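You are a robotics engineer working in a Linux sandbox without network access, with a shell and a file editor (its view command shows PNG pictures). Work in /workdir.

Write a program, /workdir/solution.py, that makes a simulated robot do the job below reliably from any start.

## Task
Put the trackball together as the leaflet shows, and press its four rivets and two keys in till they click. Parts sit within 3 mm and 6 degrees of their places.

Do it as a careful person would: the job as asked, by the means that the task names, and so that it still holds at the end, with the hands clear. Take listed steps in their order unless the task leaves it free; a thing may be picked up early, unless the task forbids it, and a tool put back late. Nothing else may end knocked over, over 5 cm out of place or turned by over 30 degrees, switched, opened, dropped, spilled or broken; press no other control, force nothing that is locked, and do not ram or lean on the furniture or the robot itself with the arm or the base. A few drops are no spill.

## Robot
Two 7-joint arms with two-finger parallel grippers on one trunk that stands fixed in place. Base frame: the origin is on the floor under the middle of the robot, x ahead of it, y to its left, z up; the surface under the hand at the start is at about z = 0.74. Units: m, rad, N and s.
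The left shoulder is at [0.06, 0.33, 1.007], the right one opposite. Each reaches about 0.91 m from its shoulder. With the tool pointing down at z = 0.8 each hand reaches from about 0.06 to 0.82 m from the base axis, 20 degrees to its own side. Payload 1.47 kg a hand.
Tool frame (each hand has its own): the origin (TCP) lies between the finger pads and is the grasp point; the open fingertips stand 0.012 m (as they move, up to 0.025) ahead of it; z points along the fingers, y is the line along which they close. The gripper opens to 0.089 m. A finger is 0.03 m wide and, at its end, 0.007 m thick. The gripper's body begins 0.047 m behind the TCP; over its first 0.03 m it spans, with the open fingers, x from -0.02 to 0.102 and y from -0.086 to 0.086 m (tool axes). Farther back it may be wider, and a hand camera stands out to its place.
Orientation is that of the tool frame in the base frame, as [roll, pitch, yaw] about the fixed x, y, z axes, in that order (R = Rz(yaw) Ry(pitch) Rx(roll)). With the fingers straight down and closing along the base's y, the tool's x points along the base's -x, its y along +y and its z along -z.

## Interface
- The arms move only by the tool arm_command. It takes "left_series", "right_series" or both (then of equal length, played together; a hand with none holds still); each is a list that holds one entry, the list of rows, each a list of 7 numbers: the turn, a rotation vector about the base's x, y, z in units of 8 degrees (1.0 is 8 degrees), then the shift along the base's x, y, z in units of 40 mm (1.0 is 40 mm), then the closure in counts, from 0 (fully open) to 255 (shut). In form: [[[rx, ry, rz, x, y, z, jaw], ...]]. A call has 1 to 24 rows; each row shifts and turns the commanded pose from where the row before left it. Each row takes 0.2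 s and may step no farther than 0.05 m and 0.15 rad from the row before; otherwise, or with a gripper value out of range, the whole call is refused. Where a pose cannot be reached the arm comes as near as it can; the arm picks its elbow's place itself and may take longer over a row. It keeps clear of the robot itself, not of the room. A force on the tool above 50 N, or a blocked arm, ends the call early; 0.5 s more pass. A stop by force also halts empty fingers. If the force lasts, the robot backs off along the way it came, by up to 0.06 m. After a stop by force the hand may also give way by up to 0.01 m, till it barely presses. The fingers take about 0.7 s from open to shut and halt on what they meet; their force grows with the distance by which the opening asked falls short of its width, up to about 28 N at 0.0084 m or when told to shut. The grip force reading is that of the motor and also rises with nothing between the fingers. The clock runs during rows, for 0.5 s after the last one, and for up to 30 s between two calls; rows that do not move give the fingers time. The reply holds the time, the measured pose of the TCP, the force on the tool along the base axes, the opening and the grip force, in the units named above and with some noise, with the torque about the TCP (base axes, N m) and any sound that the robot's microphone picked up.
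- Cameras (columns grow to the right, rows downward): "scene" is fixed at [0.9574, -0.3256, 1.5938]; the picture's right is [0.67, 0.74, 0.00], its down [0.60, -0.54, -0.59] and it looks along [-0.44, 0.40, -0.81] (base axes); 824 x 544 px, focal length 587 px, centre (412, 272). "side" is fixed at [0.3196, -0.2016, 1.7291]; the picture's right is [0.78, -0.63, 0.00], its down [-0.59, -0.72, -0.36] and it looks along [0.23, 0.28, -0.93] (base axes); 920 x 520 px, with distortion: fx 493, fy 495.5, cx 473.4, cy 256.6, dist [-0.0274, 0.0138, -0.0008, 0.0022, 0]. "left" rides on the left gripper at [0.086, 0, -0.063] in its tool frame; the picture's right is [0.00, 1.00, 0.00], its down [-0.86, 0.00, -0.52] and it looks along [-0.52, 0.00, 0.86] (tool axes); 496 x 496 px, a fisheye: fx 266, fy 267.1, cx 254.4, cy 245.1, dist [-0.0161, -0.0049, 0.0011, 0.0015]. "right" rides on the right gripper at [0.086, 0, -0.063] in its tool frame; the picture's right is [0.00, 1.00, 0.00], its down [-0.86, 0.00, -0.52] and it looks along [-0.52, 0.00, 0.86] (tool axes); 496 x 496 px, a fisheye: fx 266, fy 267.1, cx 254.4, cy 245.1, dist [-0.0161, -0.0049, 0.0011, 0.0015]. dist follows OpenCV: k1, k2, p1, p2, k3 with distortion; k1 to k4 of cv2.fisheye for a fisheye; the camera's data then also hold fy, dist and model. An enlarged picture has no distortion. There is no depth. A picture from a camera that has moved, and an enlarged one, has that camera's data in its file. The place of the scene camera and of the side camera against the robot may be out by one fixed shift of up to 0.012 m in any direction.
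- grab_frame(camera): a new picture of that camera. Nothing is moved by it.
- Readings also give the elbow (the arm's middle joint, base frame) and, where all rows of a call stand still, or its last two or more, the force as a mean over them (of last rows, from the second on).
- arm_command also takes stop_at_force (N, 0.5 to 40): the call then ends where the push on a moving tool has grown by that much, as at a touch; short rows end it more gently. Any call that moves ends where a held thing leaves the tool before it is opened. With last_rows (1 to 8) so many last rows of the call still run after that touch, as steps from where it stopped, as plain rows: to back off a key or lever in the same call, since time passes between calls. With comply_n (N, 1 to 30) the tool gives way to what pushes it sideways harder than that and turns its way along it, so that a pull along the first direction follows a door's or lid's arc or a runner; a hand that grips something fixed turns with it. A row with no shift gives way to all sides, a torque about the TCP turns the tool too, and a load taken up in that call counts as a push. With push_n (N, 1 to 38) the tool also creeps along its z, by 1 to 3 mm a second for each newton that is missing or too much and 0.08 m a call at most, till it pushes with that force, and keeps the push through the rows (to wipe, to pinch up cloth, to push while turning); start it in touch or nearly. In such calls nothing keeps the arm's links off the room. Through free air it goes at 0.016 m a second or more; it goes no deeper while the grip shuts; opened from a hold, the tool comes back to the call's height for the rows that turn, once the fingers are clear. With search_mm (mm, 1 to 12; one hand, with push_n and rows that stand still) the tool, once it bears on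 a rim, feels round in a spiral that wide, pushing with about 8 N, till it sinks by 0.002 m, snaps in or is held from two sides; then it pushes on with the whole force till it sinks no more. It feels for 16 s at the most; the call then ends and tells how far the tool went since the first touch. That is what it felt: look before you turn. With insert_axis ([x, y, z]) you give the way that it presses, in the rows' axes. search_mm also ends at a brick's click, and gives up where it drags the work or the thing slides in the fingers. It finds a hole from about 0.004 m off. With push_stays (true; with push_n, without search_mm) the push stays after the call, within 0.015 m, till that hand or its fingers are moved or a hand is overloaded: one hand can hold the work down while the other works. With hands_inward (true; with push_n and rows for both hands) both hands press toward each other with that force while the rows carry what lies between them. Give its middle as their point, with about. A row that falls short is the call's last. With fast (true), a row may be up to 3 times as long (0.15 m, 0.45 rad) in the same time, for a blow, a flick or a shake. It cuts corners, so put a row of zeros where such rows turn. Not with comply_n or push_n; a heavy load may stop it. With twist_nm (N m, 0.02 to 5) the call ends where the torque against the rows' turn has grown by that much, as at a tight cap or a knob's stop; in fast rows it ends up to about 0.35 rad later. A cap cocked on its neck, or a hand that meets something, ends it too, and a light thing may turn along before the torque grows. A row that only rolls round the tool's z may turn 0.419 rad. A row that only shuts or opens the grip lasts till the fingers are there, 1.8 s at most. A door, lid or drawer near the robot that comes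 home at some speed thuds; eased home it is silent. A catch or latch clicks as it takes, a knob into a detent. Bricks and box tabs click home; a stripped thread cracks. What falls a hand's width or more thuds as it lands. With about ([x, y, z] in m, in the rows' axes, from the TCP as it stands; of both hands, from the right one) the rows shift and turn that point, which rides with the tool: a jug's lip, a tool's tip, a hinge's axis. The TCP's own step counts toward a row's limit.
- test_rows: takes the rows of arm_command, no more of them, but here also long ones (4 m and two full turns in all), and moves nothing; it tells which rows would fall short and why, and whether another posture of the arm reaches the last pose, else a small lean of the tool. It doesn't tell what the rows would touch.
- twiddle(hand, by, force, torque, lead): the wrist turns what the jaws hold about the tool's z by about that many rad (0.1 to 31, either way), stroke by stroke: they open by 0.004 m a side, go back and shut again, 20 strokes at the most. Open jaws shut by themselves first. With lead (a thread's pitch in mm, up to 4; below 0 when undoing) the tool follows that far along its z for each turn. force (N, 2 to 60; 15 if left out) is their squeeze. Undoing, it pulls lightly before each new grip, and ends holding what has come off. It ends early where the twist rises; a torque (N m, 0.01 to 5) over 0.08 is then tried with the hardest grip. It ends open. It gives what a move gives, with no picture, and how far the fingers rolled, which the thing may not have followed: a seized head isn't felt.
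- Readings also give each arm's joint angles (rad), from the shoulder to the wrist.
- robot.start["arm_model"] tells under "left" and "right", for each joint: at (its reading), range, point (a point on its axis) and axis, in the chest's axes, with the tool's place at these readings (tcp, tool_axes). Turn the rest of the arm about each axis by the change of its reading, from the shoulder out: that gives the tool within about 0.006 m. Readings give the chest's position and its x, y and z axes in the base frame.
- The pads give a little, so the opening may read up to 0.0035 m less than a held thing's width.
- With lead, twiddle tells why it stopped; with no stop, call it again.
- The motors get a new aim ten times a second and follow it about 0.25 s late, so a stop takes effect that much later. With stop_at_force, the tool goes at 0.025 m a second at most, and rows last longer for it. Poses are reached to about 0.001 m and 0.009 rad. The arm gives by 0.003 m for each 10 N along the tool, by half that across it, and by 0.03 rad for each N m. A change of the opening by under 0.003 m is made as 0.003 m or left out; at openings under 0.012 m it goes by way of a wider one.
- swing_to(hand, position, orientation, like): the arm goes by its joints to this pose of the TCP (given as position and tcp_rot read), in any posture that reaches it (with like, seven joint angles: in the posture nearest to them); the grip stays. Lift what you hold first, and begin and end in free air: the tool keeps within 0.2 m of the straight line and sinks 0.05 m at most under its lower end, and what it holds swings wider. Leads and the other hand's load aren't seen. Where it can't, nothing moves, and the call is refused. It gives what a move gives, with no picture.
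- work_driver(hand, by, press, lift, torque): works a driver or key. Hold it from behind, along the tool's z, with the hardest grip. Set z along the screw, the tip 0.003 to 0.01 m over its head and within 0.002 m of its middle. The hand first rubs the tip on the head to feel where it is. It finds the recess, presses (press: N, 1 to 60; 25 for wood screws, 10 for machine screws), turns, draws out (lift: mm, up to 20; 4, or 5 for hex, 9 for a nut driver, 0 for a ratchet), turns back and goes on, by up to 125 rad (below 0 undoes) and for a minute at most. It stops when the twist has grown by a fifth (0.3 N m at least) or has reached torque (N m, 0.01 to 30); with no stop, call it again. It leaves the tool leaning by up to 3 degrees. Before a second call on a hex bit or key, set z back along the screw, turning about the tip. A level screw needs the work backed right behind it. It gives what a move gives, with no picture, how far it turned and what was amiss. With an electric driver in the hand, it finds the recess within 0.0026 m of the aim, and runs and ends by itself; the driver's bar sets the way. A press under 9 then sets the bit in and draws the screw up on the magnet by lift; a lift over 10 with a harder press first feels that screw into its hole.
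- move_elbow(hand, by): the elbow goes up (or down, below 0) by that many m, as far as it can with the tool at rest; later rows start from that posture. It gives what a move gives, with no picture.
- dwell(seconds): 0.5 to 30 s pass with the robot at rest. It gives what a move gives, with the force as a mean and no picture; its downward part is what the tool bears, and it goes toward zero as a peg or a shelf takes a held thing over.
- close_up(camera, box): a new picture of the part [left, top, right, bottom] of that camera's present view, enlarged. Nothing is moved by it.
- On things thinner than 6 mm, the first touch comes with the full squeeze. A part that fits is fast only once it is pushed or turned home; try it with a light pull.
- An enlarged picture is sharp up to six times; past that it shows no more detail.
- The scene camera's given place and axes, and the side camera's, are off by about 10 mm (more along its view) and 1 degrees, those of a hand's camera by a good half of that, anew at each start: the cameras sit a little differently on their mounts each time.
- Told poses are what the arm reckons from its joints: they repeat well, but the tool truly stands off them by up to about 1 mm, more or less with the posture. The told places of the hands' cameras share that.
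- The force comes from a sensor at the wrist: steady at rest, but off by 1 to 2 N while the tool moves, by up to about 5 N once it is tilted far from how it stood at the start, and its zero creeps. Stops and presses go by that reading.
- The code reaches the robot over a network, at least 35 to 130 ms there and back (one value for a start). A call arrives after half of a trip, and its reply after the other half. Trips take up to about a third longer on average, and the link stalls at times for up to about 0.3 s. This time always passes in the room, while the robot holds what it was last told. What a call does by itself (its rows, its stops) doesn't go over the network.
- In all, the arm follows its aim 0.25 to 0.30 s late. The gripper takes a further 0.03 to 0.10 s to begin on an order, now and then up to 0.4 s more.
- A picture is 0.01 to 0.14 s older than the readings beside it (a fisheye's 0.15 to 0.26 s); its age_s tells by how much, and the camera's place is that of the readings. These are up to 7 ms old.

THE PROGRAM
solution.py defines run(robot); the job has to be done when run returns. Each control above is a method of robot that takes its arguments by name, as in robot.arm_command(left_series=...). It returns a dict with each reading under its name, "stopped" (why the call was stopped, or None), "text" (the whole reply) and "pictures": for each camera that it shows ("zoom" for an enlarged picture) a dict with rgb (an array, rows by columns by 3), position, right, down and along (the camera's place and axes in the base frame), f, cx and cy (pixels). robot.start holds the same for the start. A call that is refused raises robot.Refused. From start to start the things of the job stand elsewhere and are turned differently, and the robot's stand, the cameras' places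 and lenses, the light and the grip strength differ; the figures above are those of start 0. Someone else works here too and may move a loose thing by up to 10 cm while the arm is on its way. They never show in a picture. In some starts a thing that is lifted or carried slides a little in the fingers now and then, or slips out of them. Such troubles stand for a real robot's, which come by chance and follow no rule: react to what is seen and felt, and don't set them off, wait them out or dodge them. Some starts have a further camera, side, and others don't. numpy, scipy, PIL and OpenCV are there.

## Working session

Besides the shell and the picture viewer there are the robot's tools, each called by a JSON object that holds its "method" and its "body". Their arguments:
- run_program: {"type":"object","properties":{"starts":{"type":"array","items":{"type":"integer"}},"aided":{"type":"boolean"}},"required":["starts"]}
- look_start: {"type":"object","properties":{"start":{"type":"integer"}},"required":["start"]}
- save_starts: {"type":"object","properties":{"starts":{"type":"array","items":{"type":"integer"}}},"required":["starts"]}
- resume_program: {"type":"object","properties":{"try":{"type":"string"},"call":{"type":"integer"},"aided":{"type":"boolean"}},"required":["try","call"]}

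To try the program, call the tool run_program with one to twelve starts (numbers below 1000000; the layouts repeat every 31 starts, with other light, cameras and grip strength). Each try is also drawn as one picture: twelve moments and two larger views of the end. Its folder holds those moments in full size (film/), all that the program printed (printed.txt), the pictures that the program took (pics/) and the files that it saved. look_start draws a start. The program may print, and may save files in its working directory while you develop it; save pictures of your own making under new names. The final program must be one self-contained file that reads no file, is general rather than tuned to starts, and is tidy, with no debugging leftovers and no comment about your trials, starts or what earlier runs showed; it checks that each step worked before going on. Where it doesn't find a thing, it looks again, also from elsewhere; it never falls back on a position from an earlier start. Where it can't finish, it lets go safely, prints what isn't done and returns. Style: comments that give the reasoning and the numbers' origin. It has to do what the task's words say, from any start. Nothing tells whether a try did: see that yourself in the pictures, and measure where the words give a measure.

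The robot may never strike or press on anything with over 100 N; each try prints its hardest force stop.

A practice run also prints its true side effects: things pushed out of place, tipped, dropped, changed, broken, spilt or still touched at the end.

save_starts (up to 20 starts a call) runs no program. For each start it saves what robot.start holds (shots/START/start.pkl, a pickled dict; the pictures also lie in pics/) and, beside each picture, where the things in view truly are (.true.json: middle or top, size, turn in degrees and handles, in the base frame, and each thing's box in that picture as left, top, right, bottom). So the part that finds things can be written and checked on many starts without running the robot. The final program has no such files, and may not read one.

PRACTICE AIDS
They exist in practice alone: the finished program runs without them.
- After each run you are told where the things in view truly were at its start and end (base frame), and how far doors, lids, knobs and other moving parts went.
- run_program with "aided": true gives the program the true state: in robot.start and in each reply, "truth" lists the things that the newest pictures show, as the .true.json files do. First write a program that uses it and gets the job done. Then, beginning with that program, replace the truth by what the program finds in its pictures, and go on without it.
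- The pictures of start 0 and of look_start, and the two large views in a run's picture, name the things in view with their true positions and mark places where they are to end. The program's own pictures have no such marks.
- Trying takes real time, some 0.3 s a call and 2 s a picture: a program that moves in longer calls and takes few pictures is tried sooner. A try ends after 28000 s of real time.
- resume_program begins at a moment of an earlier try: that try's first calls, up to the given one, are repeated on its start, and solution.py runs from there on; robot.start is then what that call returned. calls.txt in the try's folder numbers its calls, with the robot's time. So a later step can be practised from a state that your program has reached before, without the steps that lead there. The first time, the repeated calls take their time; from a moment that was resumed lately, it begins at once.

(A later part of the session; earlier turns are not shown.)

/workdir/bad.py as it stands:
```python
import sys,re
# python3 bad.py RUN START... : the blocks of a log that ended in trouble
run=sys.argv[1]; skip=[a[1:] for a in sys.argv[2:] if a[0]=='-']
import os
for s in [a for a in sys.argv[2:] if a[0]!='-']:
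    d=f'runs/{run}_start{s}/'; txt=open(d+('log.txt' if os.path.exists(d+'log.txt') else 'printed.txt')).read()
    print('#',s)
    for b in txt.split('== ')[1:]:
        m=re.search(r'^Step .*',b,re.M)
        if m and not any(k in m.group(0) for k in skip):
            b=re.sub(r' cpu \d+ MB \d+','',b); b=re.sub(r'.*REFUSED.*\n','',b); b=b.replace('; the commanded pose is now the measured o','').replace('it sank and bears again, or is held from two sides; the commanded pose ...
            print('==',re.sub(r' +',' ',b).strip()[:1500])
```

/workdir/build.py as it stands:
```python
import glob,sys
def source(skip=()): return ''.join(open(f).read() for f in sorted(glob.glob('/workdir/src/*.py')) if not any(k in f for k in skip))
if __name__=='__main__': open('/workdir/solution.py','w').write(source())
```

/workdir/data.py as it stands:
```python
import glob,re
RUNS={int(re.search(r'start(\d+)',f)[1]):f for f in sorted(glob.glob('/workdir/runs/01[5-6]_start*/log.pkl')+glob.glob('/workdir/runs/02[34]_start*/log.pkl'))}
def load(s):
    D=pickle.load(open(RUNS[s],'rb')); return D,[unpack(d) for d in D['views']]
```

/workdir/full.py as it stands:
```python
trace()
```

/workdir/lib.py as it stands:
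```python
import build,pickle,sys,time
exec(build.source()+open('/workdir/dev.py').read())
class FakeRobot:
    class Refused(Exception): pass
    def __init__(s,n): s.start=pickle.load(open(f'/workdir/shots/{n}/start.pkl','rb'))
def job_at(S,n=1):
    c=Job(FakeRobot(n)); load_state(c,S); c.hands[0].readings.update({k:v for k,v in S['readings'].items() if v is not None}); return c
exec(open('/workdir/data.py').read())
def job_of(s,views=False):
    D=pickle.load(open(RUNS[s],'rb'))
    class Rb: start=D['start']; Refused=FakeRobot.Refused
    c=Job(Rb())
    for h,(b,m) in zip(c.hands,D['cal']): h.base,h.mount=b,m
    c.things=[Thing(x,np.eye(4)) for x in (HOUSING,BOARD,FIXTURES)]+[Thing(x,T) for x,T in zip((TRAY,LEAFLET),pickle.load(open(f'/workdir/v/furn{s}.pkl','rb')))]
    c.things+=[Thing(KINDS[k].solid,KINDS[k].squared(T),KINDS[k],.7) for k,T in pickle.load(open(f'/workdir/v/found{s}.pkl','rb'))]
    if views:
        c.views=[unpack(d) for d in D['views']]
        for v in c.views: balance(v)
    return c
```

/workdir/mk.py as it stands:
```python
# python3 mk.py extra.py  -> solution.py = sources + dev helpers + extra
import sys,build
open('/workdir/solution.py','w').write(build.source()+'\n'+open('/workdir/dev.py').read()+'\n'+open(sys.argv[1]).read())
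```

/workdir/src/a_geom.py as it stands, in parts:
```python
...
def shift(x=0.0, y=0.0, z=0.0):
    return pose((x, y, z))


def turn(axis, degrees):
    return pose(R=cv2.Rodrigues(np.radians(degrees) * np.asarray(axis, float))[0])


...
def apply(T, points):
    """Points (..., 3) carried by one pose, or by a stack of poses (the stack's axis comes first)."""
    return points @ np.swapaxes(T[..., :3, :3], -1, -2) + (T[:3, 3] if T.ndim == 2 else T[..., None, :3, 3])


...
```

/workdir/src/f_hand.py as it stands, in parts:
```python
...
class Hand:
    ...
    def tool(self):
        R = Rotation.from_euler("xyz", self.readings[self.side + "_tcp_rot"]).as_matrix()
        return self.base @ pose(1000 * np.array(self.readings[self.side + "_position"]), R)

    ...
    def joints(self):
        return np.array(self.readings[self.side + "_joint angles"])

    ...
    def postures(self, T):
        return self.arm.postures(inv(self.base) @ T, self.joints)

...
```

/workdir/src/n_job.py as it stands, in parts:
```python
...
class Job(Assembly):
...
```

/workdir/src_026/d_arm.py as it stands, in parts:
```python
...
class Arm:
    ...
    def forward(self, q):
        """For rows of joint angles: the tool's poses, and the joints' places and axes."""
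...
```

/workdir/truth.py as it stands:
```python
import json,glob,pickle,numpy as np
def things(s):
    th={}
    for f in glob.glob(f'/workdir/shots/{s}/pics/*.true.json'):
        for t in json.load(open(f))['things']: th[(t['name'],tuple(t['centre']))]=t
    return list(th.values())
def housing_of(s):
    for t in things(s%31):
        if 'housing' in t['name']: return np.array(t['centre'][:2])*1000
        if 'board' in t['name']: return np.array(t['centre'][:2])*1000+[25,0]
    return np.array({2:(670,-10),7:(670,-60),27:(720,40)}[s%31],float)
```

```bash
cd /workdir && cp -r src src_029 && head -30 runs/029_start45/log.txt | cut -c1-400; python3 bad.py 029 45 | cut -c1-600 | head -80
```

```text
Looking over the table: the right arm did not get there (stopped (right hand): the arm was blocked; the commanded pose is now the measured one).
  stock 8 gone [] new bal[-4,126,29]0.84/0 cov[35,-169,17]0.86/0 swi[-191,192,-4]0.85/89 swi[-144,-78,10]0.76/0 enc[129,-14,5]0.79/23 enc[130,116,6]0.78/8 sen[111,236,17]0.81/0 sen[-173,36,16]0.80/0 riv[-118,-352,-4]0.82/72 riv[-104,-208,7]0.81/89 riv[-117,-305,7]0.70/90 riv[-127,-133,7]0.69/90 idl[-127,52,8]0.70/0 key[-89,-108,10]0.71/0 key[-134,-257,10]0.70/0
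== 0 encoder 0 t 54 call 73 cpu 35 MB 272
  took encoder [129.8, 116.1, 5.7] left 41.1 gap 40.8 lean 8 cost 2.2 match 0.82 of 0.78 off [0.2, 0.7, -0.0] pic 0 
  held [-0.4, -0.3, 0.1, 0.1, 0.0, -0.0] 0.94 pic 1
  register [0.6, 0.8, -0.1, 0.0]
  feel True 2 drop 0.0 lean 15 | -0.1,0.0,2.7~ 0.3,-0.1,-0.1
  audit 0:0.84/0.4,-0.2,0 base [0.5, 0.3, 0.0] pic 2
== 1 encoder 0 t 141 call 104 cpu 43 MB 272
  took encoder [129.0, -14.1, 4.8] left 26.0 gap 25.6 lean 16 cost 6.6 match 0.83 of 0.79 off [0.1, 0.4, 0.0] pic 3 
  laid down [-94.2, 226.6, 10.2] lean 8 
== 1 encoder 1 t 175 call 120 cpu 49 MB 272
  took encoder [-97.5, 225.7, 10.6] left 41.1 gap 40.8 lean 7 cost 1.7 match 0.8 of 0.79 off [1.9, 0.3, -0.0] pic 4 
  held [0.1, 0.4, 0.1, -0.2, -0.0, 0.2] 0.84 pic 5
  register [0.1, -0.2, 0.0, 0.0]
  feel True 2 drop 0.0 lean 15 | -0.1,-0.5,0.9~ -0.2,0.0,-0.1~
  audit 0:0.85/0.4,-0.2,0 1:0.84/0.4,-0.0,0 base [0.6, 0.2, 0.0] pic 6
== 2 idler 0 t 222 call 151 cpu 54 MB 272
  took idler [-127.0, 51.6, 7.9] left 34.2 gap 34.0 lean 0 cost 1.7 match 0.76 of 0.7 off [0.5, -0.2, -0.0] pic 7 
  held [-1.5, 0.0, 0.8, 0.0, -0.0, 0.0] 0.86 pic 8
  register [-0.0, 0.5, -0.0, -0.0]
  feel True 2 drop 0.0 lean 15 | 0.4,0.7,1.4~ 0.5,0.0,0.1~
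  audit 0:0.84/0.4,-0.1,0 1:0.85/0.4,0.0,0 2:0.86/0.7,0.0,1 base [0.4, 0.3, 0.0] pic 9
== 3 sensor 0 t 276 call 181 cpu 61 MB 272
  took sensor [-173.5, 35.7, 16.4] left 22.0 gap 22.1 lean 15 cost 1.7 match 0.89 of 0.8 off [0.3, -0.3, -0.0] pic 10 
  held [0.0, -0.4, 0.1, 0.3, 0.3, -0.0] 0.81 pic 11
  register [-0.0, 0.1, 0.0, 0.0]
  feel True 2 drop 0.0 lean 14 | 0.6,-0.1,3.0~ 0.4,0.5,-0.5~
  audit 0:0.84/0.4,-0.2,0 1:0.84/0.4,0.0,0 2:0.86/0.7,-0.0,1 3:0.79/0.6,-0.4,1 base [0.4, 0.4, 0.0] pic 12
== 4 sensor 0 t 331 call 211 cpu 72 MB 481
# 45
== 6 switch 0 t 439 call 275
 took switch [-191.3,192.3,-4.0] right 20 gap 88.8 lean 59 cost 5.3 match 0.0 of 0.85 off [0.0,0.0,0.0] pic 19 the right arm did not get there (it fell short)
Step 7,put in the switch: the right arm did not get there (it fell short).
 stock 4 gone [] new
== 6 switch 1 t 488 call 299
 took switch [-191.3,192.3,-4.0] right 20 gap 88.8 lean 29 cost 5.3 match 0.0 of 0.85 off [0.0,0.0,0.0] pic 20 the right arm did not get there (it fell short)
Step 7,put in the switch: the right arm did not get there (it fell short).
 stock 4 gone [] new
== 6 switch 2 t 528 call 323
 took switch [-191.3,192.3,-4.0] right 20 gap 88.8 lean 59 cost 6.8 match 0.0 of 0.85 off [0.0,0.0,0.0] pic 21 the right arm did not get there (it fell short)
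Step 7,put in the switch: the right arm did not get there (it fell short).
 stock 4 gone ['switch'] new swi[-191,192,-3]0.73/88
== 6 switch 3 t 572 call 347
 took switch [-191.2,191.8,-3.2] right 20 gap 88.8 lean 28 cost 6.2 match 0.0 of 0.73 off [0.0,0.0,0.0] pic 22 the right arm did not get there (it fell short)
Step 7,put in the switch: the right arm did not get there (it fell short).
 stock 4 gone [] new
== 6 switch 4 t 612 call 371
 took switch [-191.2,191.8,-3.2] right 20 gap 88.8 lean 58 cost 8.1 match 0.0 of 0.73 off [0.0,0.0,0.0] pic 23 the right arm did not get there (it fell short)
Step 7,put in the switch: the right arm did not get there (it fell short).
 stock 4 gone [] new
== 6 switch 5 t 655 call 395
 took switch [-191.2,191.8,-3.2] right 20 gap 88.8 lean 28 cost 6.7 match 0.0 of 0.73 off [0.0,0.0,0.0] pic 24 the right arm did not get there (it fell short)
Step 7,put in the switch: the right arm did not get there (it fell short).
 stock 4 gone [] new
== 6 switch 6 t 696 call 419
 took switch [-191.2,191.8,-3.2] right 20 gap 19.9 lean 43 cost 7.1 match 0.68 of 0.73 off [1.8,1.2,-0.0] pic 25 
 held [-1.6,-0.7,0.7,0.0,-6.9,-0.1] 0.62 pic 26
 register [0.1,-0.7,0.5,0.0]
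Step 7,put in the switch: the switch would not go in as it was held.
 laid down [-191.2,191.8,-3.2] lean 43 
 stock 4 gone [] new swi[-193,191,-4]0.82/88
== 6 switch 7 t 771 call 457
 took switch [-192.9,190.7,-3.6] right 20 gap 24.0 lean 28 cost 5.7 match 0.0 of 0.82 off [0.0,0.0,0.0] pic 27 the right arm did not get there (it fell short)
Step 7,put in the switch: the right arm did not get there (it fell short).
 stock 4 gone [] new
== 6 switch 8 t 806 call 481
 took switch [-192.9,190.7,-3.6] right 20 gap 24.0 lean 58 cost 8.7 match 0.0 of 0.82 off [0.0,0.0,0.0] pic 28 the right arm did not get there (it fell short)
Step 7,put in the switch: the right arm did not get there (it fell short).
 stock 4 gone [] new
== 6 switch 9 t 842 call 505
 took switch [-192.9,190.7,-3.6] right 20 gap 24.0 lean 28 cost 7.2 match 0.0 of 0.82 off [0.0,0.0,0.0] pic 29 the right arm did not get there (it fell short)
Step 7,put in the switch: the right arm did not get there (it fell short).
 stock 4 gone [] new
== 6 switch 10 t 876 call 529
 took switch [-192.9,190.7,-3.6] right 20 gap 19.9 lean 43 cost 9.8 match 0.73 of 0.82 off [2.0,0.9,-0.0] pic 30 
 held [-0.9,-0.5,-0.2,0.1,0.2,-0.2] 0.64 pic 31
 register [0.8,-0.9,0.5,-0.0]
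Step 7,put in the switch: the switch would not go in as it was held.
 [551] 4.0 FORCE tip [-193.2,191.2,3.2] gap 19.9
 laid down [-192.9,190.7,-3.6] lean 43 
 stock 4 gone [] new swi[-195,190,-3]0.80/89
== 6 switch 11 t 950 call 567
 took switch [-194.6,189.9,-3.5] right 20 gap 24.0 lean 29 cost 8.4 match 0.0 of 0.8 off [0.0,0.0,0.0] pic 32 the right arm did not get there (it fell short)
Step 7,put in the switch: the right arm did not get there (it fell short).
Not done: put in the switch (step 7); put in the ball (step 8); put in the cover (step 9); put in the rivet (step 10); put in the rivet (step 11); put in the rivet (step 12); put in the rivet (step 13); press the rivet (step 10); press the rivet (step 11); press the rivet (step 12); press the rivet (step 13); put in the key (step 14); put in the key (step 15); press the key (step 14); press the key (step 15).
```

```bash
cd /workdir && head -c 6000 runs/029_start45/calls.txt; ls runs/029_start45 runs/029_start45/film
```

```text
1 2.5 s swing_to
2 4.7 s swing_to
3 6.1 s swing_to
4 7.5 s dwell
5 7.6 s close_up
6 7.9 s close_up
7 8.1 s close_up
8 8.2 s close_up
9 10.4 s swing_to
10 11.8 s dwell
11 11.9 s close_up
12 12.1 s close_up
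13 12.3 s close_up
14 12.6 s close_up
15 12.8 s close_up
16 13.0 s close_up
17 18.3 s swing_to
18 19.7 s dwell
19 19.8 s close_up
20 20.0 s close_up
21 20.2 s close_up
22 20.4 s close_up
23 20.6 s close_up
24 20.8 s close_up
25 22.8 s swing_to
26 24.2 s dwell
27 24.4 s close_up
28 24.6 s close_up
29 24.8 s close_up
30 25.0 s close_up
31 25.2 s close_up
32 25.4 s close_up
33 27.0 s swing_to
34 28.4 s dwell
35 28.5 s close_up
36 28.7 s close_up
37 28.9 s close_up
38 29.1 s close_up
39 29.3 s close_up
40 29.5 s close_up
41 34.5 s swing_to
42 36.3 s swing_to
43 37.7 s dwell
44 37.9 s close_up
45 38.1 s close_up
46 38.3 s close_up
47 38.5 s close_up
48 38.7 s close_up
49 38.9 s close_up
50 44.6 s swing_to
51 46.0 s dwell
52 46.1 s close_up
53 46.3 s close_up
54 46.5 s close_up
55 46.8 s close_up
56 47.0 s close_up
57 47.1 s close_up
58 48.9 s swing_to
59 50.4 s dwell
60 50.5 s close_up
61 50.7 s close_up
62 50.9 s close_up
63 51.1 s close_up
64 51.3 s close_up
65 51.5 s close_up
66 53.1 s swing_to
67 54.5 s dwell
68 54.6 s close_up
69 54.9 s close_up
70 55.0 s close_up
71 55.2 s close_up
72 55.5 s close_up
73 55.6 s close_up
74 89.1 s swing_to
75 92.0 s swing_to
76 93.2 s arm_command
77 94.6 s arm_command
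78 96.0 s arm_command
79 97.1 s dwell
80 97.2 s close_up
81 100.6 s arm_command
82 102.1 s arm_command
83 103.3 s arm_command
84 105.2 s arm_command
85 107.8 s swing_to
86 108.8 s arm_command
87 111.7 s arm_command
88 112.8 s dwell
89 112.9 s close_up
90 116.7 s arm_command
91 118.3 s arm_command
92 119.6 s arm_command
93 120.6 s arm_command
94 121.9 s arm_command
95 123.5 s arm_command
96 130.4 s swing_to
97 131.8 s dwell
98 132.0 s close_up
99 134.9 s swing_to
100 136.3 s dwell
101 136.4 s close_up
102 139.2 s swing_to
103 140.7 s dwell
104 140.8 s close_up
105 150.8 s swing_to
106 151.9 s arm_command
107 153.2 s arm_command
108 154.5 s arm_command
109 155.6 s dwell
110 155.7 s close_up
111 158.8 s arm_command
112 159.9 s arm_command
113 161.1 s arm_command
114 162.9 s arm_command
115 165.5 s swing_to
116 166.6 s arm_command
117 170.8 s arm_command
118 172.8 s arm_command
119 174.0 s arm_command
120 175.4 s arm_command
121 178.5 s arm_command
122 180.9 s swing_to
123 181.9 s arm_command
124 183.2 s arm_command
125 184.4 s arm_command
126 185.5 s dwell
127 185.6 s close_up
128 188.8 s arm_command
129 190.3 s arm_command
130 191.5 s arm_command
131 193.3 s arm_command
132 195.1 s swing_to
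133 196.1 s arm_command
134 199.0 s arm_command
135 200.1 s dwell
136 200.2 s close_up
137 203.8 s arm_command
138 205.4 s arm_command
139 206.2 s arm_command
140 207.2 s arm_command
141 208.5 s arm_command
142 210.1 s arm_command
143 211.6 s swing_to
144 213.1 s dwell
145 213.2 s close_up
146 216.1 s swing_to
147 217.5 s dwell
148 217.6 s close_up
149 220.4 s swing_to
150 221.9 s dwell
151 222.0 s close_up
152 229.4 s swing_to
153 230.5 s arm_command
154 231.7 s arm_command
155 232.9 s arm_command
156 234.0 s dwell
157 234.2 s close_up
158 237.3 s arm_command
159 238.3 s arm_command
160 239.5 s arm_command
161 241.4 s arm_command
162 245.1 s swing_to
163 246.2 s arm_command
164 249.0 s arm_command
165 250.1 s dwell
166 250.2 s close_up
167 253.5 s arm_command
168 255.2 s arm_command
169 256.0 s arm_command
170 257.2 s arm_command
171 258.4 s arm_command
172 260.1 s arm_command
173 265.8 s swing_to
174 267.2 s dwell
175 267.3 s close_up
176 270.2 s swing_to
177 271.6 s dwell
178 271.7 s close_up
179 274.6 s swing_to
180 276.0 s dwell
181 276.1 s close_up
182 288.9 s swing_to
183 289.9 s arm_command
184 291.2 s arm_command
185 292.2 s arm_command
186 293.3 s dwell
187 293.4 s close_up
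188 296.6 s arm_command
189 297.6 s arm_command
190 298.8 s arm_command
191 300.4 s arm_command
192 302.5 s swing_to
193 303.5 s arm_command
194 306.2 s arm_command
195 307.3 s dwell
196 307.4 s close_up
197 310.5 s arm_command
198 312.1 s arm_command
199 313.1 s arm_command
200 314.2 s arm_command
201 315.4 s arm_command
202 317.0 s arm_command
203 320.3 s swing_to
204 321.7 s dwell
205 322.0 s close_up
206 324.9 s swing_to
207 326.3 s dwell
208 326.4 s close_up
209 329.3 s swing_to
210 330.7 s dwell
211 330.8 s close_up
212 338.8 s swing_to
213 339.6 s arm_command
214 340.8 s arm_command
215 341.9 s arm_command
216 343.0 s dwell
217 343.1 s close_up
218 346.2 s arm_command
219 347.2 s arm_command
220 348.5 s arm_command
221 350.1 s arm_command
222 352.0 s swing_to
223 353.0 s arm_command
224 355.9 s arm_command
225 357.0 s dwell
226 357.1 s close_up
227 360.3 s arm_command
228 362.1 s arm_command
229 364.2 s arm_command
230 366.1 s arm_command
231 368.0 s arm_command
232 369.9 s arm_command
233 370.9 s arm_command
234 372.0 s arm_command
235 373.2 s arm_command
236 374.9 s arm_command
237 376.4 s swing_to
238 377.8 s dwell
239 377.9 s close_up
240 380.8 s swing_to
241 382.2 s dwell
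242 382.3 s close_up
243 385.1 s swing_to
244 386.6 s dwell
245 386.7 s close_up
246 397.9 s swing_to
247 398.9 s arm_command
248 400.1 s arm_command
249 401.4 s arm_command
250 402.5 s dwell
251 402.6 s close_up
252 405.9 s arm_command
253 406.9 s arm_command
254 408.2 s arm_command
255 410.0 s arm_command
256 411.9 s swing_to
257 413.0 s arm_command
258 416.4 s arm_command
259 417.5 s dwell
260 417.7 s close_up
261 420.6 s arm_command
262 422.3 s arm_command
263 423.3 s arm_command
264 424.3 s arm_command
265 425.7 s arm_command
266 427.3 s arm_command
267 428.9 s swing_to
268 430.3 s dwell
269 430.4 s close_up
270 433.3 s swing_to
271 434.7 s dwell
272 434.8 s close_up
273 437.7 s swing_to
274 439.1 s dwell
275 439.2 s close_up
276 452.8 s swing_to
277 456.2 s swing_to
278 458.4 s swing_to
279 459.9 s swing_to
280 461.1 s swing_to
281 462.1 s arm_command
282 467.7 s swing_to
283 474.5 s swing_to
284 475.9 s dwell
285 476.0 s close_up
286 478.8 runs/029_start45:
calls.txt
film
film.png
log.txt
pics
printed.txt
rec.pkl
solution.py
steps0.jpg
steps1.jpg

runs/029_start45/film:
00_0s.png
01_24s.png
02_89s.png
03_117s.png
04_171s.png
05_216s.png
06_306s.png
07_382s.png
08_538s.png
09_666s.png
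10_874s.png
11_967s.png
```

{"method": "save_starts", "body": {"starts": [45,49]}}

```text
shots/45: start.pkl, pics/000_scene.true.json, pics/000_right.true.json, pics/000_left.true.json, pics/000_side.true.json
shots/49: start.pkl, pics/000_scene.true.json, pics/000_right.true.json, pics/000_left.true.json, pics/000_side.true.json
```

```bash
cd /workdir && python3 - <<'E'
import cv2,numpy as np
ims=[cv2.imread(f'runs/029_start45/film/{f}.png') for f in ('00_0s','01_24s','08_538s','10_874s')]
print(ims[0].shape)
ims=[cv2.resize(i,(780,int(780*i.shape[0]/i.shape[1]))) for i in ims]
cv2.imwrite('v/a.jpg',np.vstack([np.hstack(ims[:2]),np.hstack(ims[2:])]))
E
grep -n "REFUSED" runs/029_start45/log.txt | head -8; grep -c REFUSED runs/029_start*/log.txt
```

```text
(400, 640, 3)
43:    REFUSED the right hand's swing_to was refused: it found no way there; nothing moved
44:    REFUSED the right hand's swing_to was refused: it found no way there; nothing moved
45:    REFUSED the right hand's swing_to was refused: it found no way there; nothing moved
46:    REFUSED the right hand's swing_to was refused: it found no way there; nothing moved
47:    REFUSED the right hand's swing_to was refused: it found no way there; nothing moved
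52:    REFUSED the right hand's swing_to was refused: it found no way there; nothing moved
53:    REFUSED the right hand's swing_to was refused: it found no way there; nothing moved
54:    REFUSED the right hand's swing_to was refused: it found no way there; nothing moved
runs/029_start43/log.txt:8
runs/029_start44/log.txt:6
runs/029_start45/log.txt:50
runs/029_start46/log.txt:6
runs/029_start47/log.txt:2
runs/029_start48/log.txt:9
runs/029_start49/log.txt:13
runs/029_start50/log.txt:2
runs/029_start51/log.txt:1
runs/029_start52/log.txt:2
runs/029_start53/log.txt:0
runs/029_start54/log.txt:4
```

View /workdir/v/a.jpg

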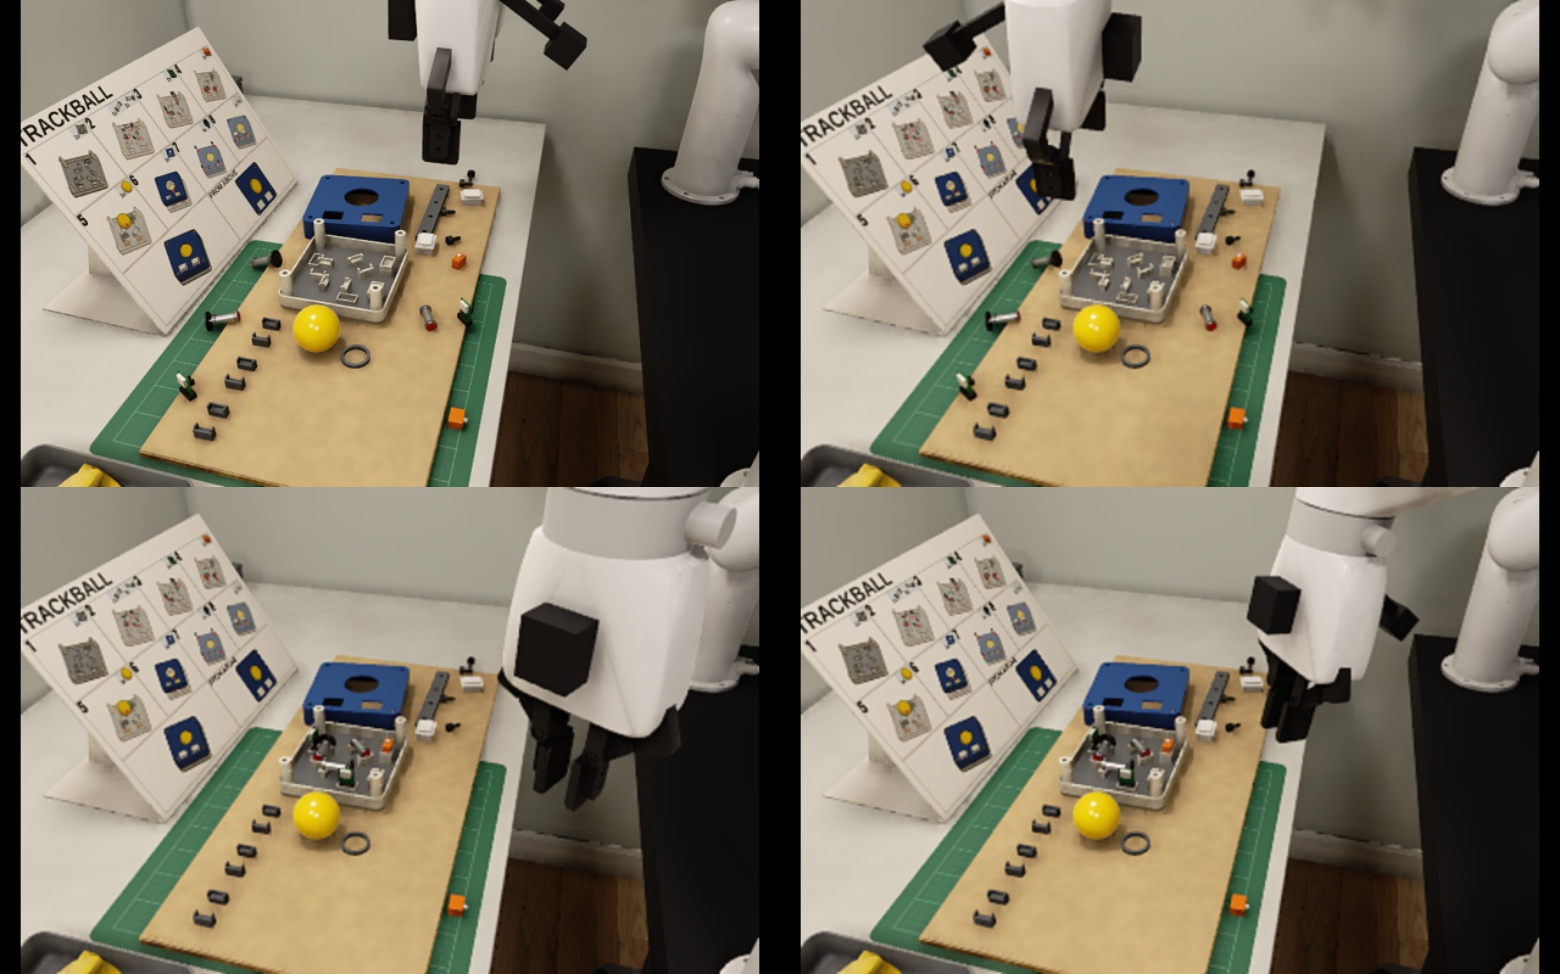

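```bash
cd /workdir && cat > t33.py <<'E'
exec(open('lib.py').read())
import truth
for s in (45,49):
    r=FakeRobot(s); c=Job(r)
    for h in c.hands:
        T=h.base @ shift(300, 400 * h.sign, 1050) @ turn(Z, 180 + 60 * h.sign) @ turn(X, 180)
        q=h.postures(T)[0]; print(s,h.side,'tool',h.tool[:3,3],'q',h.joints,'->',q)
        Q=np.linspace(h.joints,q,9); tools,J,_=h.arm.forward(Q)
        print('  elbow',J[[0,4,8],3],'wrist',J[[0,4,8],5],'cam y',apply(tools,np.array([[92.,0,-74]]))[:,0,1])
for s in range(31):
    c=Job(FakeRobot(s)); h=c.hands[1]; T=h.base @ shift(300, 400 * h.sign, 1050) @ turn(Z, 180 + 60 * h.sign) @ turn(X, 180)
    q=h.postures(T)[0]; print(s,truth.housing_of(s),h.tool[:3,3],h.joints,np.round(q[6],2),c.hands[0].tool[:3,3],np.round(c.hands[0].joints[6],2))
E
python3 t33.py
```

```text
45 left tool [ 415.7  203.5 1055. ] q [ 0.7  -0.36 -0.3   2.13 -0.11  1.36 -2.7 ] -> [-0.25 -0.8  -0.02  2.46 -0.01  1.49 -2.36]
  elbow [[  25.88  378.4  1298.68]
 [ -53.15  363.98 1280.22]
 [-108.7   287.65 1248.6 ]] wrist [[ 347.09  236.48 1301.66]
 [ 295.88  335.28 1306.31]
 [ 226.66  380.06 1296.78]] cam y [203.87 225.69 245.32 262.73 277.95 291.09 302.34 311.97 320.32]
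45 right tool [ 438.9 -146.7  992.4] q [ 1.46 -0.3  -0.91  2.15 -0.26  1.19 -2.48] -> [-0.25 -0.8  -0.02  2.46 -0.02  1.49 -2.36]
  elbow [[  94.94 -391.73 1295.99]
 [ -20.48 -414.16 1280.78]
 [-108.67 -287.64 1248.37]] wrist [[ 379.56 -193.95 1239.44]
 [ 323.78 -344.82 1278.76]
 [ 226.66 -380.07 1296.75]] cam y [-147.01 -181.09 -212.91 -241.56 -266.19 -286.2  -301.48 -312.49 -320.33]
49 left tool [ 412.5  209.7 1071.2] q [ 1.48 -0.63 -0.84  2.08 -0.45  1.52 -2.37] -> [-0.25 -0.8  -0.02  2.46 -0.01  1.49 -2.36]
  elbow [[  85.14  477.2  1264.35]
 [ -55.39  437.5  1259.42]
 [-108.65  287.56 1248.66]] wrist [[ 357.18  261.57 1317.77]
 [ 280.93  360.42 1324.97]
 [ 226.71  380.11 1296.83]] cam y [208.88 234.7  256.28 273.58 286.93 297.11 305.18 312.47 320.33]
49 right tool [ 380.9  -91.3 1071. ] q [ 0.79 -0.27 -0.13  2.02 -0.04  1.39 -2.47] -> [-0.25 -0.8  -0.02  2.46 -0.01  1.49 -2.36]
  elbow [[  44.84 -355.17 1303.1 ]
 [ -39.97 -361.91 1285.51]
 [-108.81 -287.85 1248.51]] wrist [[ 321.6  -139.35 1317.59]
 [ 302.89 -292.26 1316.9 ]
 [ 226.66 -380.09 1296.83]] cam y [ -92.1  -129.08 -164.58 -197.95 -228.66 -256.37 -280.89 -302.17 -320.33]
0 [620. -10.] [ 371.5 -123.4 1069.6] [ 1.08 -0.39 -0.4   2.1  -0.15  1.41 -2.41] -2.36 [ 459.8  272.5 1006.7] -2.54
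1 [620. -10.] [ 427.8 -177.1 1077.5] [ 1.46 -0.46 -0.84  1.99 -0.34  1.47 -2.44] -2.36 [ 356.7  161.9 1091. ] -2.42
2 [670. -10.] [ 378.1 -266.5 1072.3] [ 1.27 -0.79 -0.71  2.19 -0.48  1.6  -2.43] -2.36 [ 379.9   94.8 1095.9] -2.46
3 [620.  90.] [ 461.3  -33.7 1008.6] [ 0.48  0.07  0.16  1.83 -0.01  1.24 -2.5 ] -2.36 [439.9 302.6 995.9] -2.87
4 [670. -60.] [ 399.6 -233.4 1047. ] [ 1.33 -0.68 -0.78  2.2  -0.46  1.47 -2.42] -2.36 [ 431.8  166.6 1073.2] -2.67
5 [720.  40.] [ 377.8 -103.8 1095.5] [ 0.9  -0.3  -0.23  1.98 -0.07  1.46 -2.46] -2.36 [ 413.5  208.5 1044.6] -2.71
6 [720.  40.] [ 430.1 -171.7 1062.5] [ 1.47 -0.45 -0.86  2.02 -0.34  1.43 -2.43] -2.36 [485.9 222.3 997.9] -2.53
7 [670. -60.] [ 354.9 -166.2 1090.8] [ 1.1  -0.54 -0.44  2.13 -0.22  1.51 -2.4 ] -2.36 [ 424.7  184.  1067.3] -2.69
8 [570. -10.] [ 446.2 -121.4 1045.6] [ 0.75 -0.14 -0.24  1.96 -0.03  1.31 -2.62] -2.36 [ 428.1  176.  1031.1] -2.68
9 [720.  90.] [ 445.6 -124.9 1029.1] [ 0.81 -0.15 -0.29  2.02 -0.04  1.27 -2.62] -2.36 [ 429.2  314.8 1055.9] -2.79
10 [670. -60.] [ 381.9 -261.1 1096.6] [ 1.3  -0.76 -0.7   2.11 -0.46  1.65 -2.43] -2.36 [ 480.   100.8 1057.8] -2.64
11 [620. -60.] [ 444.9 -126.9 1025.9] [ 0.82 -0.15 -0.31  2.03 -0.05  1.26 -2.62] -2.36 [ 430.   170.7 1076.3] -2.68
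12 [620. -10.] [ 436.2 -156.6 1048.7] [ 1.5  -0.39 -0.9   2.03 -0.31  1.37 -2.44] -2.36 [ 404.5  225.3 1081.8] -2.74
13 [670. -60.] [ 391.8 -245.9 1058.7] [ 1.3  -0.72 -0.75  2.19 -0.46  1.52 -2.42] -2.36 [ 462.   178.2 1027.1] -2.62
14 [570.  90.] [ 382.2  -86.1 1072.4] [ 0.8  -0.25 -0.13  2.   -0.04  1.4  -2.46] -2.36 [ 394.9  241.4 1052.7] -2.35
15 [620.  40.] [ 438.3 -150.1 1031.9] [ 1.45 -0.34 -0.88  2.06 -0.27  1.31 -2.47] -2.36 [ 418.2  198.9 1057.9] -2.71
16 [570.  40.] [ 474.4 -129.3 1022.5] [ 0.38 -0.06  0.07  1.95  0.01  1.25 -2.7 ] -2.36 [ 407.8  219.6 1058.1] -2.73
17 [ 670. -110.] [ 408.2 -217.9 1067.8] [ 1.36 -0.61 -0.78  2.11 -0.41  1.5  -2.43] -2.36 [ 440.3  142.7 1030.2] -2.65
18 [720.  90.] [ 382.4  -84.8 1077.5] [ 0.79 -0.25 -0.12  1.98 -0.03  1.41 -2.46] -2.36 [ 439.3  303.4 1005.9] -2.8
19 [620.  40.] [ 434.4 -160.6 1069.2] [ 1.49 -0.4  -0.87  1.98 -0.31  1.43 -2.44] -2.36 [ 365.1  141.9 1090. ] -2.42
20 [570.  40.] [ 379.9  -95.  1067.4] [ 0.84 -0.28 -0.18  2.04 -0.05  1.38 -2.46] -2.36 [ 412.8  209.6 1034.2] -2.37
21 [620.  40.] [ 380.5  -91.7 1086.9] [ 0.81 -0.27 -0.14  1.97 -0.04  1.44 -2.47] -2.36 [ 416.5  202.1 1077.1] -2.38
22 [620.  40.] [ 405.5 -223.  1064.7] [ 1.35 -0.63 -0.78  2.13 -0.43  1.5  -2.43] -2.36 [ 415.7  203.5 1047. ] -2.71
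23 [620. -60.] [ 450.6 -348.3 1038.5] [-1.01 -0.46  0.79  2.13  0.33  1.36  2.8 ] 2.99 [ 409.3  526.5 1070.7] 2.63
24 [620. -10.] [ 444.5 -128.7 1060.9] [ 0.98 -0.17 -0.45  1.94 -0.08  1.36 -2.59] -2.36 [ 354.3  167.3 1101.6] -2.48
25 [620. -10.] [ 442.4 -135.3 1027.2] [ 0.95 -0.18 -0.44  2.04 -0.08  1.27 -2.6 ] -2.36 [ 454.2  235.3 1003.9] -2.57
26 [570. -60.] [ 438.2 -149.5 1033.5] [ 1.45 -0.34 -0.88  2.06 -0.27  1.32 -2.47] -2.36 [436.7 153.7 997.3] -2.66
27 [720.  40.] [ 369.2 -128.7 1097.9] [ 1.03 -0.4  -0.36  2.03 -0.14  1.49 -2.43] -2.36 [ 415.1  204.7 1071. ] -2.71
28 [620.  90.] [ 446.3 -122.3 1014.6] [ 0.74 -0.13 -0.23  2.05 -0.03  1.23 -2.62] -2.36 [ 386.9  253.4 1101.1] -2.6
29 [720. -60.] [ 390.9 -248.5 1087.6] [ 1.32 -0.71 -0.73  2.11 -0.45  1.6  -2.43] -2.36 [ 446.6  120.8 1011.2] -2.6
30 [620. -10.] [ 426.7 -252.8 1015.4] [ 1.55 -0.81 -0.99  2.2  -0.66  1.49 -2.34] -2.36 [ 461.4  654.8 1048.6] 2.44
```

```bash
cd /workdir && cat > solution.py <<'E'
def run(robot):
    print(robot.start.get("text"))
    r=robot.grab_frame(camera="scene")
E
```

```text
(no output)
```

{"method": "resume_program", "body": {"try": "029_start45", "call": 1}}

```text
start 45: the program ran to its end; ended at 3 s after 1 calls; force stops 0; side effects: none; picture: runs/031_start45/film.png
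truly, at the start (base frame, m): encoder roller middle [0.699, 0.076, 0.755], turned -179.0 degrees; encoder roller middle [0.7, 0.206, 0.756], turned 19.0 degrees; idler roller middle [0.443, 0.142, 0.758], turned -64.0 degrees; optical sensor middle [0.681, 0.327, 0.766], turned -29.0 degrees; optical sensor middle [0.397, 0.126, 0.766], turned -47.0 degrees; click switch middle [0.379, 0.282, 0.746], turned -89.0 degrees; click switch middle [0.426, 0.012, 0.76], turned 66.0 degrees; yellow ball middle [0.566, 0.216, 0.779], turned -179.0 degrees; trackball cover middle [0.605, -0.079, 0.766], turned -173.0 degrees; push rivet middle [0.466, -0.117, 0.757], turned 103.0 degrees; push rivet middle [0.452, -0.261, 0.745], turned 127.0 degrees; push rivet middle [0.453, -0.215, 0.757], turned -87.0 degrees; push rivet middle [0.443, -0.043, 0.757], turned -50.0 degrees; click key middle [0.481, -0.018, 0.76], turned -86.0 degrees; click key middle [0.436, -0.167, 0.76], turned 15.0 degrees; trackball housing middle [0.57, 0.09, 0.777], turned -90.0 degrees
truly, at the end (base frame, m): encoder roller middle [0.699, 0.076, 0.755], turned -179.0 degrees; encoder roller middle [0.7, 0.206, 0.756], turned 19.0 degrees; idler roller middle [0.443, 0.142, 0.758], turned -64.0 degrees; optical sensor middle [0.681, 0.327, 0.766], turned -29.0 degrees; optical sensor middle [0.397, 0.126, 0.766], turned -47.0 degrees; click switch middle [0.379, 0.282, 0.746], turned -89.0 degrees; click switch middle [0.426, 0.012, 0.76], turned 66.0 degrees; yellow ball middle [0.566, 0.216, 0.779], turned -179.0 degrees; trackball cover middle [0.605, -0.079, 0.766], turned -173.0 degrees; push rivet middle [0.466, -0.117, 0.757], turned 103.0 degrees; push rivet middle [0.452, -0.261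, 0.745], turned 127.0 degrees; push rivet middle [0.453, -0.215, 0.757], turned -87.0 degrees; push rivet middle [0.443, -0.043, 0.757], turned -50.0 degrees; click key middle [0.481, -0.018, 0.76], turned -86.0 degrees; click key middle [0.436, -0.167, 0.76], turned 15.0 degrees; trackball housing middle [0.57, 0.09, 0.777], turned -90.0 degrees
time_s: 2.5
left_position: [0.4158, 0.2032, 1.055]
left_tcp_rot: [-3.142, 0.0, -3.14]
left_ft_force: [-0.2, -0.2, 0.0]
left_torque: [0.03, -0.03, 0.0]
left_finger_gap: 0.0888
left_grasp_force: 0.0
left_joint angles: [0.696, -0.363, -0.297, 2.133, -0.105, 1.36, -2.7]
left_elbow: [0.0259, 0.3781, 1.299]
right_position: [0.4221, -0.2369, 1.0121]
right_tcp_rot: [3.075, -0.05, 2.867]
right_ft_force: [0.2, 0.0, 0.0]
right_torque: [0.0, 0.02, 0.0]
right_finger_gap: 0.0888
right_grasp_force: 0.1
right_joint angles: [0.951, -0.436, -0.637, 2.246, -0.18, 1.258, -2.449]
right_elbow: [0.0359, -0.418, 1.29]
the right forearm leant on something, up to 41 N
chest position: [0.0, 0.0, 1.0069]
chest axes: [[1.0, 0.0, 0.0], [0.0, 1.0, 0.0], [0.0, 0.0, 1.0]]
stops so far: 1
stopped (right hand): the arm was blocked; the commanded pose is now the measured one
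```

```bash
cd /workdir && python3 mk.py full.py; python3 bad.py 029 43 44 46 47 | cut -c1-420
```

```text
# 43
== 9 rivet 0 t 642 call 385
 took rivet [6.5,-104.6,7.3] right 14.0 gap 18.5 lean 60 cost 6.1 match 0.67 of 0.67 off [0.1,0.1,0.0] pic 28 the rivet is not where it was
Step 10,put in the rivet: the rivet is not where it was.
 stock 4 gone [] new riv[7,-105,7]0.61/90
# 44
== 12 rivet 0 t 780 call 454
 took rivet [62.8,-94.9,6.7] right 23.0 gap 28.1 lean 1 cost 6.4 match 0.0 of 0.57 off [0.0,0.0,0.0] pic 36 the rivet is not where it was
Step 13,put in the rivet: the rivet is not where it was.
 stock 4 gone [] new riv[62,-96,6]0.52/91
 stock 8 gone ['rivet'] new riv[63,-96,7]0.58/91
== 12 rivet 2 t 914 call 555
 took rivet [-144.2,-28.7,6.9] right 14.0 gap 18.7 lean 0 cost 2.8 match 0.67 of 0.58 off [0.4,-0.6,-0.0] pic 38 the rivet is not where it was
Step 13,put in the rivet: the rivet is not where it was.
 stock 4 gone ['key'] new riv[-144,-29,7]0.56/89 key[-127,-120,10]0.61/1
# 46
== 4 sensor 1 t 362 call 210
 took sensor [-114.5,194.0,11.1] left 5.6 gap 5.6 lean 60 cost 4.4 match 0.76 of 0.61 off [-0.2,-0.1,-0.0] pic 13 
 [224] HEARD thud tip [-118.5,159.1,123.6]
 laid down [-144.6,118.6,16.0] lean 30 the left arm did not get there (stopped (left hand): the held thing left the toolne)
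Step 5,put in the sensor: the left arm did not get there (stopped (left hand): the held thing left the toolne).
 stock 4 gone [] new sen[-86,243,7]0.62/74
== 11 rivet 1 t 855 call 482
 took rivet [-144.2,-31.3,6.9] right 14.0 gap 13.6 lean 60 cost 6.5 match 0.71 of 0.73 off [-0.0,-0.5,0.0] pic 36 
 held [1.6,0.2,1.1,0.1,-4.0,-0.0] 0.89 pic 37
 register [0.2,-0.3,0.1,-0.1]
 feel the rivet is not rightly in the fingers 2 drop 7.0 lean 26 | -0.1,-0.2,12.4~ -0.2,-0.1,5.9~
Step 12,put in the rivet: the rivet is not rightly in the fingers.
 stock 4 gone [] new 
 stock 8 gone [] new
== 12 rivet 0 t 1072 call 631
Step 13,put in the rivet: no rivet is to be seen.
 stock 4 gone [] new riv[-69,-1,64]0.68/90
== 12 rivet 1 t 1095 call 644
 took rivet [-68.6,-0.6,63.8] left 14.0 gap 14.1 lean 61 cost 6.3 match 0.78 of 0.68 off [-0.1,0.2,0.0] pic 42 
 held [-1.3,-0.6,0.5,-0.1,-1.3,-0.0] 0.84 pic 43
 register [0.1,0.3,0.0,0.1]
 feel the rivet is not rightly in the fingers 19 drop 7.0 lean 31 | 0.4,-0.5,14.5~ -0.8,0.6,14.8 1.0,0.4,15.0 -1.3,-0.4,14.7 .. -2.8,-1.0,15.0 0.6,1.5,15.0 -2.7,1.5,11.5 -2.6,1.3,6.2~
Step 13,put in the rivet: the rivet is not rightly in the fingers.
 stock 4 gone [] new 
 stock 8 gone [] new riv[43,-133,7]0.64/89
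== 12 rivet 2 t 1244 call 761
 took rivet [42.7,-132.9,6.8] right 14.0 gap 18.9 lean 19 cost 3.6 match 0.67 of 0.64 off [-0.1,0.2,0.0] pic 44 the rivet is not where it was
Step 13,put in the rivet: the rivet is not where it was.
 stock 4 gone [] new riv[42,-133,7]0.62/89
# 47
== 0 encoder 0 t 55 call 72
 took encoder [-119.3,282.2,10.6] left 41.1 gap 40.8 lean 7 cost 1.7 match 0.83 of 0.74 off [0.5,0.1,-0.0] pic 0 
 [84] HEARD thud tip [37.5,53.1,154.5]
Step 1,put in the encoder: the left arm did not get there (stopped (left hand): the held thing left the toolne).
 stock 4 gone [] new enc[39,48,18]0.73/8
== 1 encoder 0 t 197 call 131
Step 2,put in the encoder: the encoder cannot be gripped where it seems to lie.
 stock 4 gone [] new enc[39,48,18]0.77/7
== 1 encoder 1 t 223 call 144
Step 2,put in the encoder: the encoder cannot be gripped where it seems to lie.
 stock 4 gone [] new enc[39,48,18]0.76/7
== 1 encoder 2 t 247 call 156
Step 2,put in the encoder: the encoder cannot be gripped where it seems to lie.
 stock 4 gone [] new enc[39,48,19]0.76/7
== 1 encoder 3 t 273 call 168
 took encoder [38.9,48.3,18.5] left 41.1 gap 11.5 lean 45 cost 8.0 match 0.9 of 0.76 off [-0.7,-1.1,-0.0] pic 4 the encoder is not rightly in the fingers
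Step 2,put in the encoder: the encoder is not rightly in the fingers.
 [181] 4.0 FORCE tip [41.6,51.6,45.2] gap 11.5
 laid down [36.7,50.9,18.1] lean 45 
 stock 4 gone [] new enc[27,63,26]0.77/161
== 8 cover 0 t 737 call 430
 [438] 6.0 FORCE tip [102.3,-233.2,35.3] gap 34.0
 took cover [45.6,-223.0,16.7] right 29.8 gap 34.0 lean 20 cost 2.7 match 0.75 of 0.84 off [0.1,-0.3,0.1] pic 26 the hand met something on its way down
Step 9,put in the cover: the hand met something on its way down.
 stock 4 gone ['cover','rivet'] new cov[14,-217,17]0.84/0 riv[72,-104,7]0.53/90
```

```bash
cd /workdir && python3 bad.py 029 48 49 50 52 53 54 | cut -c1-420
```

```text
# 48
== 6 switch 1 t 529 call 297
 took switch [-130.0,201.6,10.0] right 12 gap 15.9 lean 60 cost 4.0 match 0.6 of 0.73 off [0.3,-0.9,-0.0] pic 20 the switch is not where it was
Step 7,put in the switch: the switch is not where it was.
 stock 4 gone [] new swi[-130,205,11]0.63/89
== 11 rivet 1 t 1026 call 556
 took rivet [5.7,-238.7,5.5] right 14.0 gap 18.9 lean 63 cost 5.6 match 0.67 of 0.76 off [2.0,-0.7,0.0] pic 40 the rivet is not where it was
Step 12,put in the rivet: the rivet is not where it was.
 stock 4 gone [] new riv[7,-239,6]0.58/72
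# 49
== 1 encoder 0 t 132 call 103
 took encoder [154.4,290.3,0.7] left 41.1 gap 32.5 lean 31 cost 3.4 match 0.78 of 0.65 off [-0.7,0.4,-0.0] pic 3 the encoder is not rightly in the fingers
Step 2,put in the encoder: the encoder is not rightly in the fingers.
 [114] HEARD thud tip [160.8,293.2,152.0]
 laid down [153.6,293.7,0.3] lean 31 the left arm did not get there (stopped (left hand): the held thing left the toolne)
 stock 4 gone [] new enc[153,281,10]0.56/90
== 2 idler 0 t 249 call 179
 [188] the held thing left the tool tip [17.2,138.8,30.5] gap 0.0
 took idler [14.0,146.3,8.2] left 34.2 gap 0.0 lean 15 cost 2.1 match 0.72 of 0.69 off [-0.2,0.2,-0.0] pic 8 the idler is not rightly in the fingers
Step 3,put in the idler: the idler is not rightly in the fingers.
 stock 4 gone [] new idl[15,148,8]0.66/1
== 3 sensor 0 t 339 call 233
 took sensor [-213.1,198.0,-2.6] right 22.0 gap 88.7 lean 44 cost 3.7 match 0.0 of 0.8 off [0.0,0.0,0.0] pic 12 the right arm did not get there (it fell short)
Step 4,put in the sensor: the right arm did not get there (it fell short).
 stock 4 gone [] new
== 4 sensor 0 t 508 call 314
 took sensor [85.6,335.9,1.2] left 10.0 gap 10.5 lean 19 cost 3.7 match 0.82 of 0.66 off [-0.2,0.4,-0.0] pic 17 
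 [327] 6.0 the held thing left the tool tip [-109.5,191.5,115.7] gap 0.0
 laid down [-128.8,196.1,11.0] lean 15 the hand met something on its way down
Step 5,put in the sensor: the hand met something on its way down.
 stock 4 gone [] new sen[-90,247,7]0.74/74
== 6 switch 0 t 678 call 406
 took switch [-45.0,210.0,10.6] left 12 gap 12.1 lean 0 cost 1.7 match 0.84 of 0.74 off [-0.0,-0.3,-0.0] pic 24 
 [417] HEARD thud tip [-42.6,144.8,151.4]
Step 7,put in the switch: the left arm did not get there (stopped (left hand): the held thing left the toolne).
 stock 4 gone [] new swi[-7,175,10]0.70/90
== 11 rivet 1 t 1057 call 616
 took rivet [3.9,-208.9,6.9] right 14.0 gap 18.9 lean 10 cost 3.5 match 0.67 of 0.8 off [-0.2,-0.2,0.0] pic 41 the rivet is not where it was
Step 12,put in the rivet: the rivet is not where it was.
 stock 4 gone [] new riv[4,-209,7]0.61/89
== 14 key 0 t 1384 call 811
 took key [-127.1,-212.0,9.8] left 28 gap 27.9 lean 0 cost 2.4 match 0.81 of 0.69 off [0.7,-0.0,-0.0] pic 53 
 [822] HEARD thud tip [-96.5,-135.5,152.7]
Step 15,put in the key: the left arm did not get there (stopped (left hand): the held thing left the toolne).
 stock 4 gone [] new key[-156,-131,10]0.66/0
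# 50
== 10 rivet 0 t 652 call 399
 took rivet [-125.6,-190.0,7.2] right 14.0 gap 18.7 lean 60 cost 6.2 match 0.66 of 0.66 off [1.3,-0.1,-0.0] pic 30 the rivet is not where it was
Step 11,put in the rivet: the rivet is not where it was.
 stock 4 gone [] new riv[-124,-190,7]0.55/89
== 12 rivet 1 t 886 call 514
 took rivet [-143.9,-58.9,6.9] left 14.0 gap 18.7 lean 60 cost 7.9 match 0.67 of 0.66 off [2.9,-0.5,0.1] pic 39 the rivet is not where it was
Step 13,put in the rivet: the rivet is not where it was.
 stock 4 gone [] new riv[-142,-60,7]0.57/89
# 52
== 12 rivet 0 t 790 call 466
 took rivet [-125.6,-106.4,7.3] right 14.0 gap 18.9 lean 20 cost 3.2 match 0.68 of 0.65 off [0.8,-0.0,-0.0] pic 37 the rivet is not where it was
Step 13,put in the rivet: the rivet is not where it was.
 stock 4 gone [] new riv[-124,-107,7]0.64/90
# 53
== 1 encoder 0 t 138 call 103
 [113] HEARD thud tip [105.9,30.1,150.8]
 [113] the held thing left the tool tip [105.9,30.1,150.8] gap 11.6
 took encoder [112.9,30.4,10.4] left 41.1 gap 11.6 lean 17 cost 2.7 match 0.75 of 0.69 off [0.1,-0.6,0.0] pic 3 the encoder is not rightly in the fingers
Step 2,put in the encoder: the encoder is not rightly in the fingers.
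 laid down [113.0,33.8,9.9] lean 17 the encoder is not rightly in the fingers
 stock 4 gone [] new enc[112,24,10]0.60/7
== 9 rivet 0 t 626 call 377
 [387] HEARD thud tip [-138.0,-241.3,149.7]
 [387] the held thing left the tool tip [-138.0,-241.3,149.7] gap 0.0
 took rivet [-138.8,-243.5,7.4] right 14.0 gap 0.0 lean 60 cost 5.9 match 0.7 of 0.67 off [1.6,-0.9,0.0] pic 28 the rivet is not rightly in the fingers
Step 10,put in the rivet: the rivet is not rightly in the fingers.
 stock 4 gone ['rivet'] new riv[-131,-270,12]0.76/179 riv[-122,-301,7]0.65/90
== 12 rivet 1 t 1028 call 577
 took rivet [-143.7,-90.7,5.5] left 14.0 gap 18.4 lean 63 cost 6.1 match 0.35 of 0.65 off [0.1,-2.3,0.0] pic 43 the rivet is not where it was
Step 13,put in the rivet: the rivet is not where it was.
 stock 4 gone [] new 
 stock 8 gone [] new riv[-142,-94,6]0.65/72
# 54
== 8 cover 0 t 651 call 367
 [379] HEARD thud tip [-14.4,-205.0,151.6]
 [379] the held thing left the tool tip [-14.4,-205.0,151.6] gap 0.0
 took cover [30.0,-205.2,16.8] right 29.8 gap 0.0 lean 20 cost 2.6 match 0.89 of 0.88 off [-0.5,0.1,0.3] pic 26 the cover is not rightly in the fingers
Step 9,put in the cover: the cover is not rightly in the fingers.
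 stock 4 gone ['rivet','rivet','rivet'] new cov[29,-205,16]0.86/0 riv[48,-100,7]0.65/90 riv[-127,-249,7]0.63/89 riv[-79,-296,7]0.60/90
```

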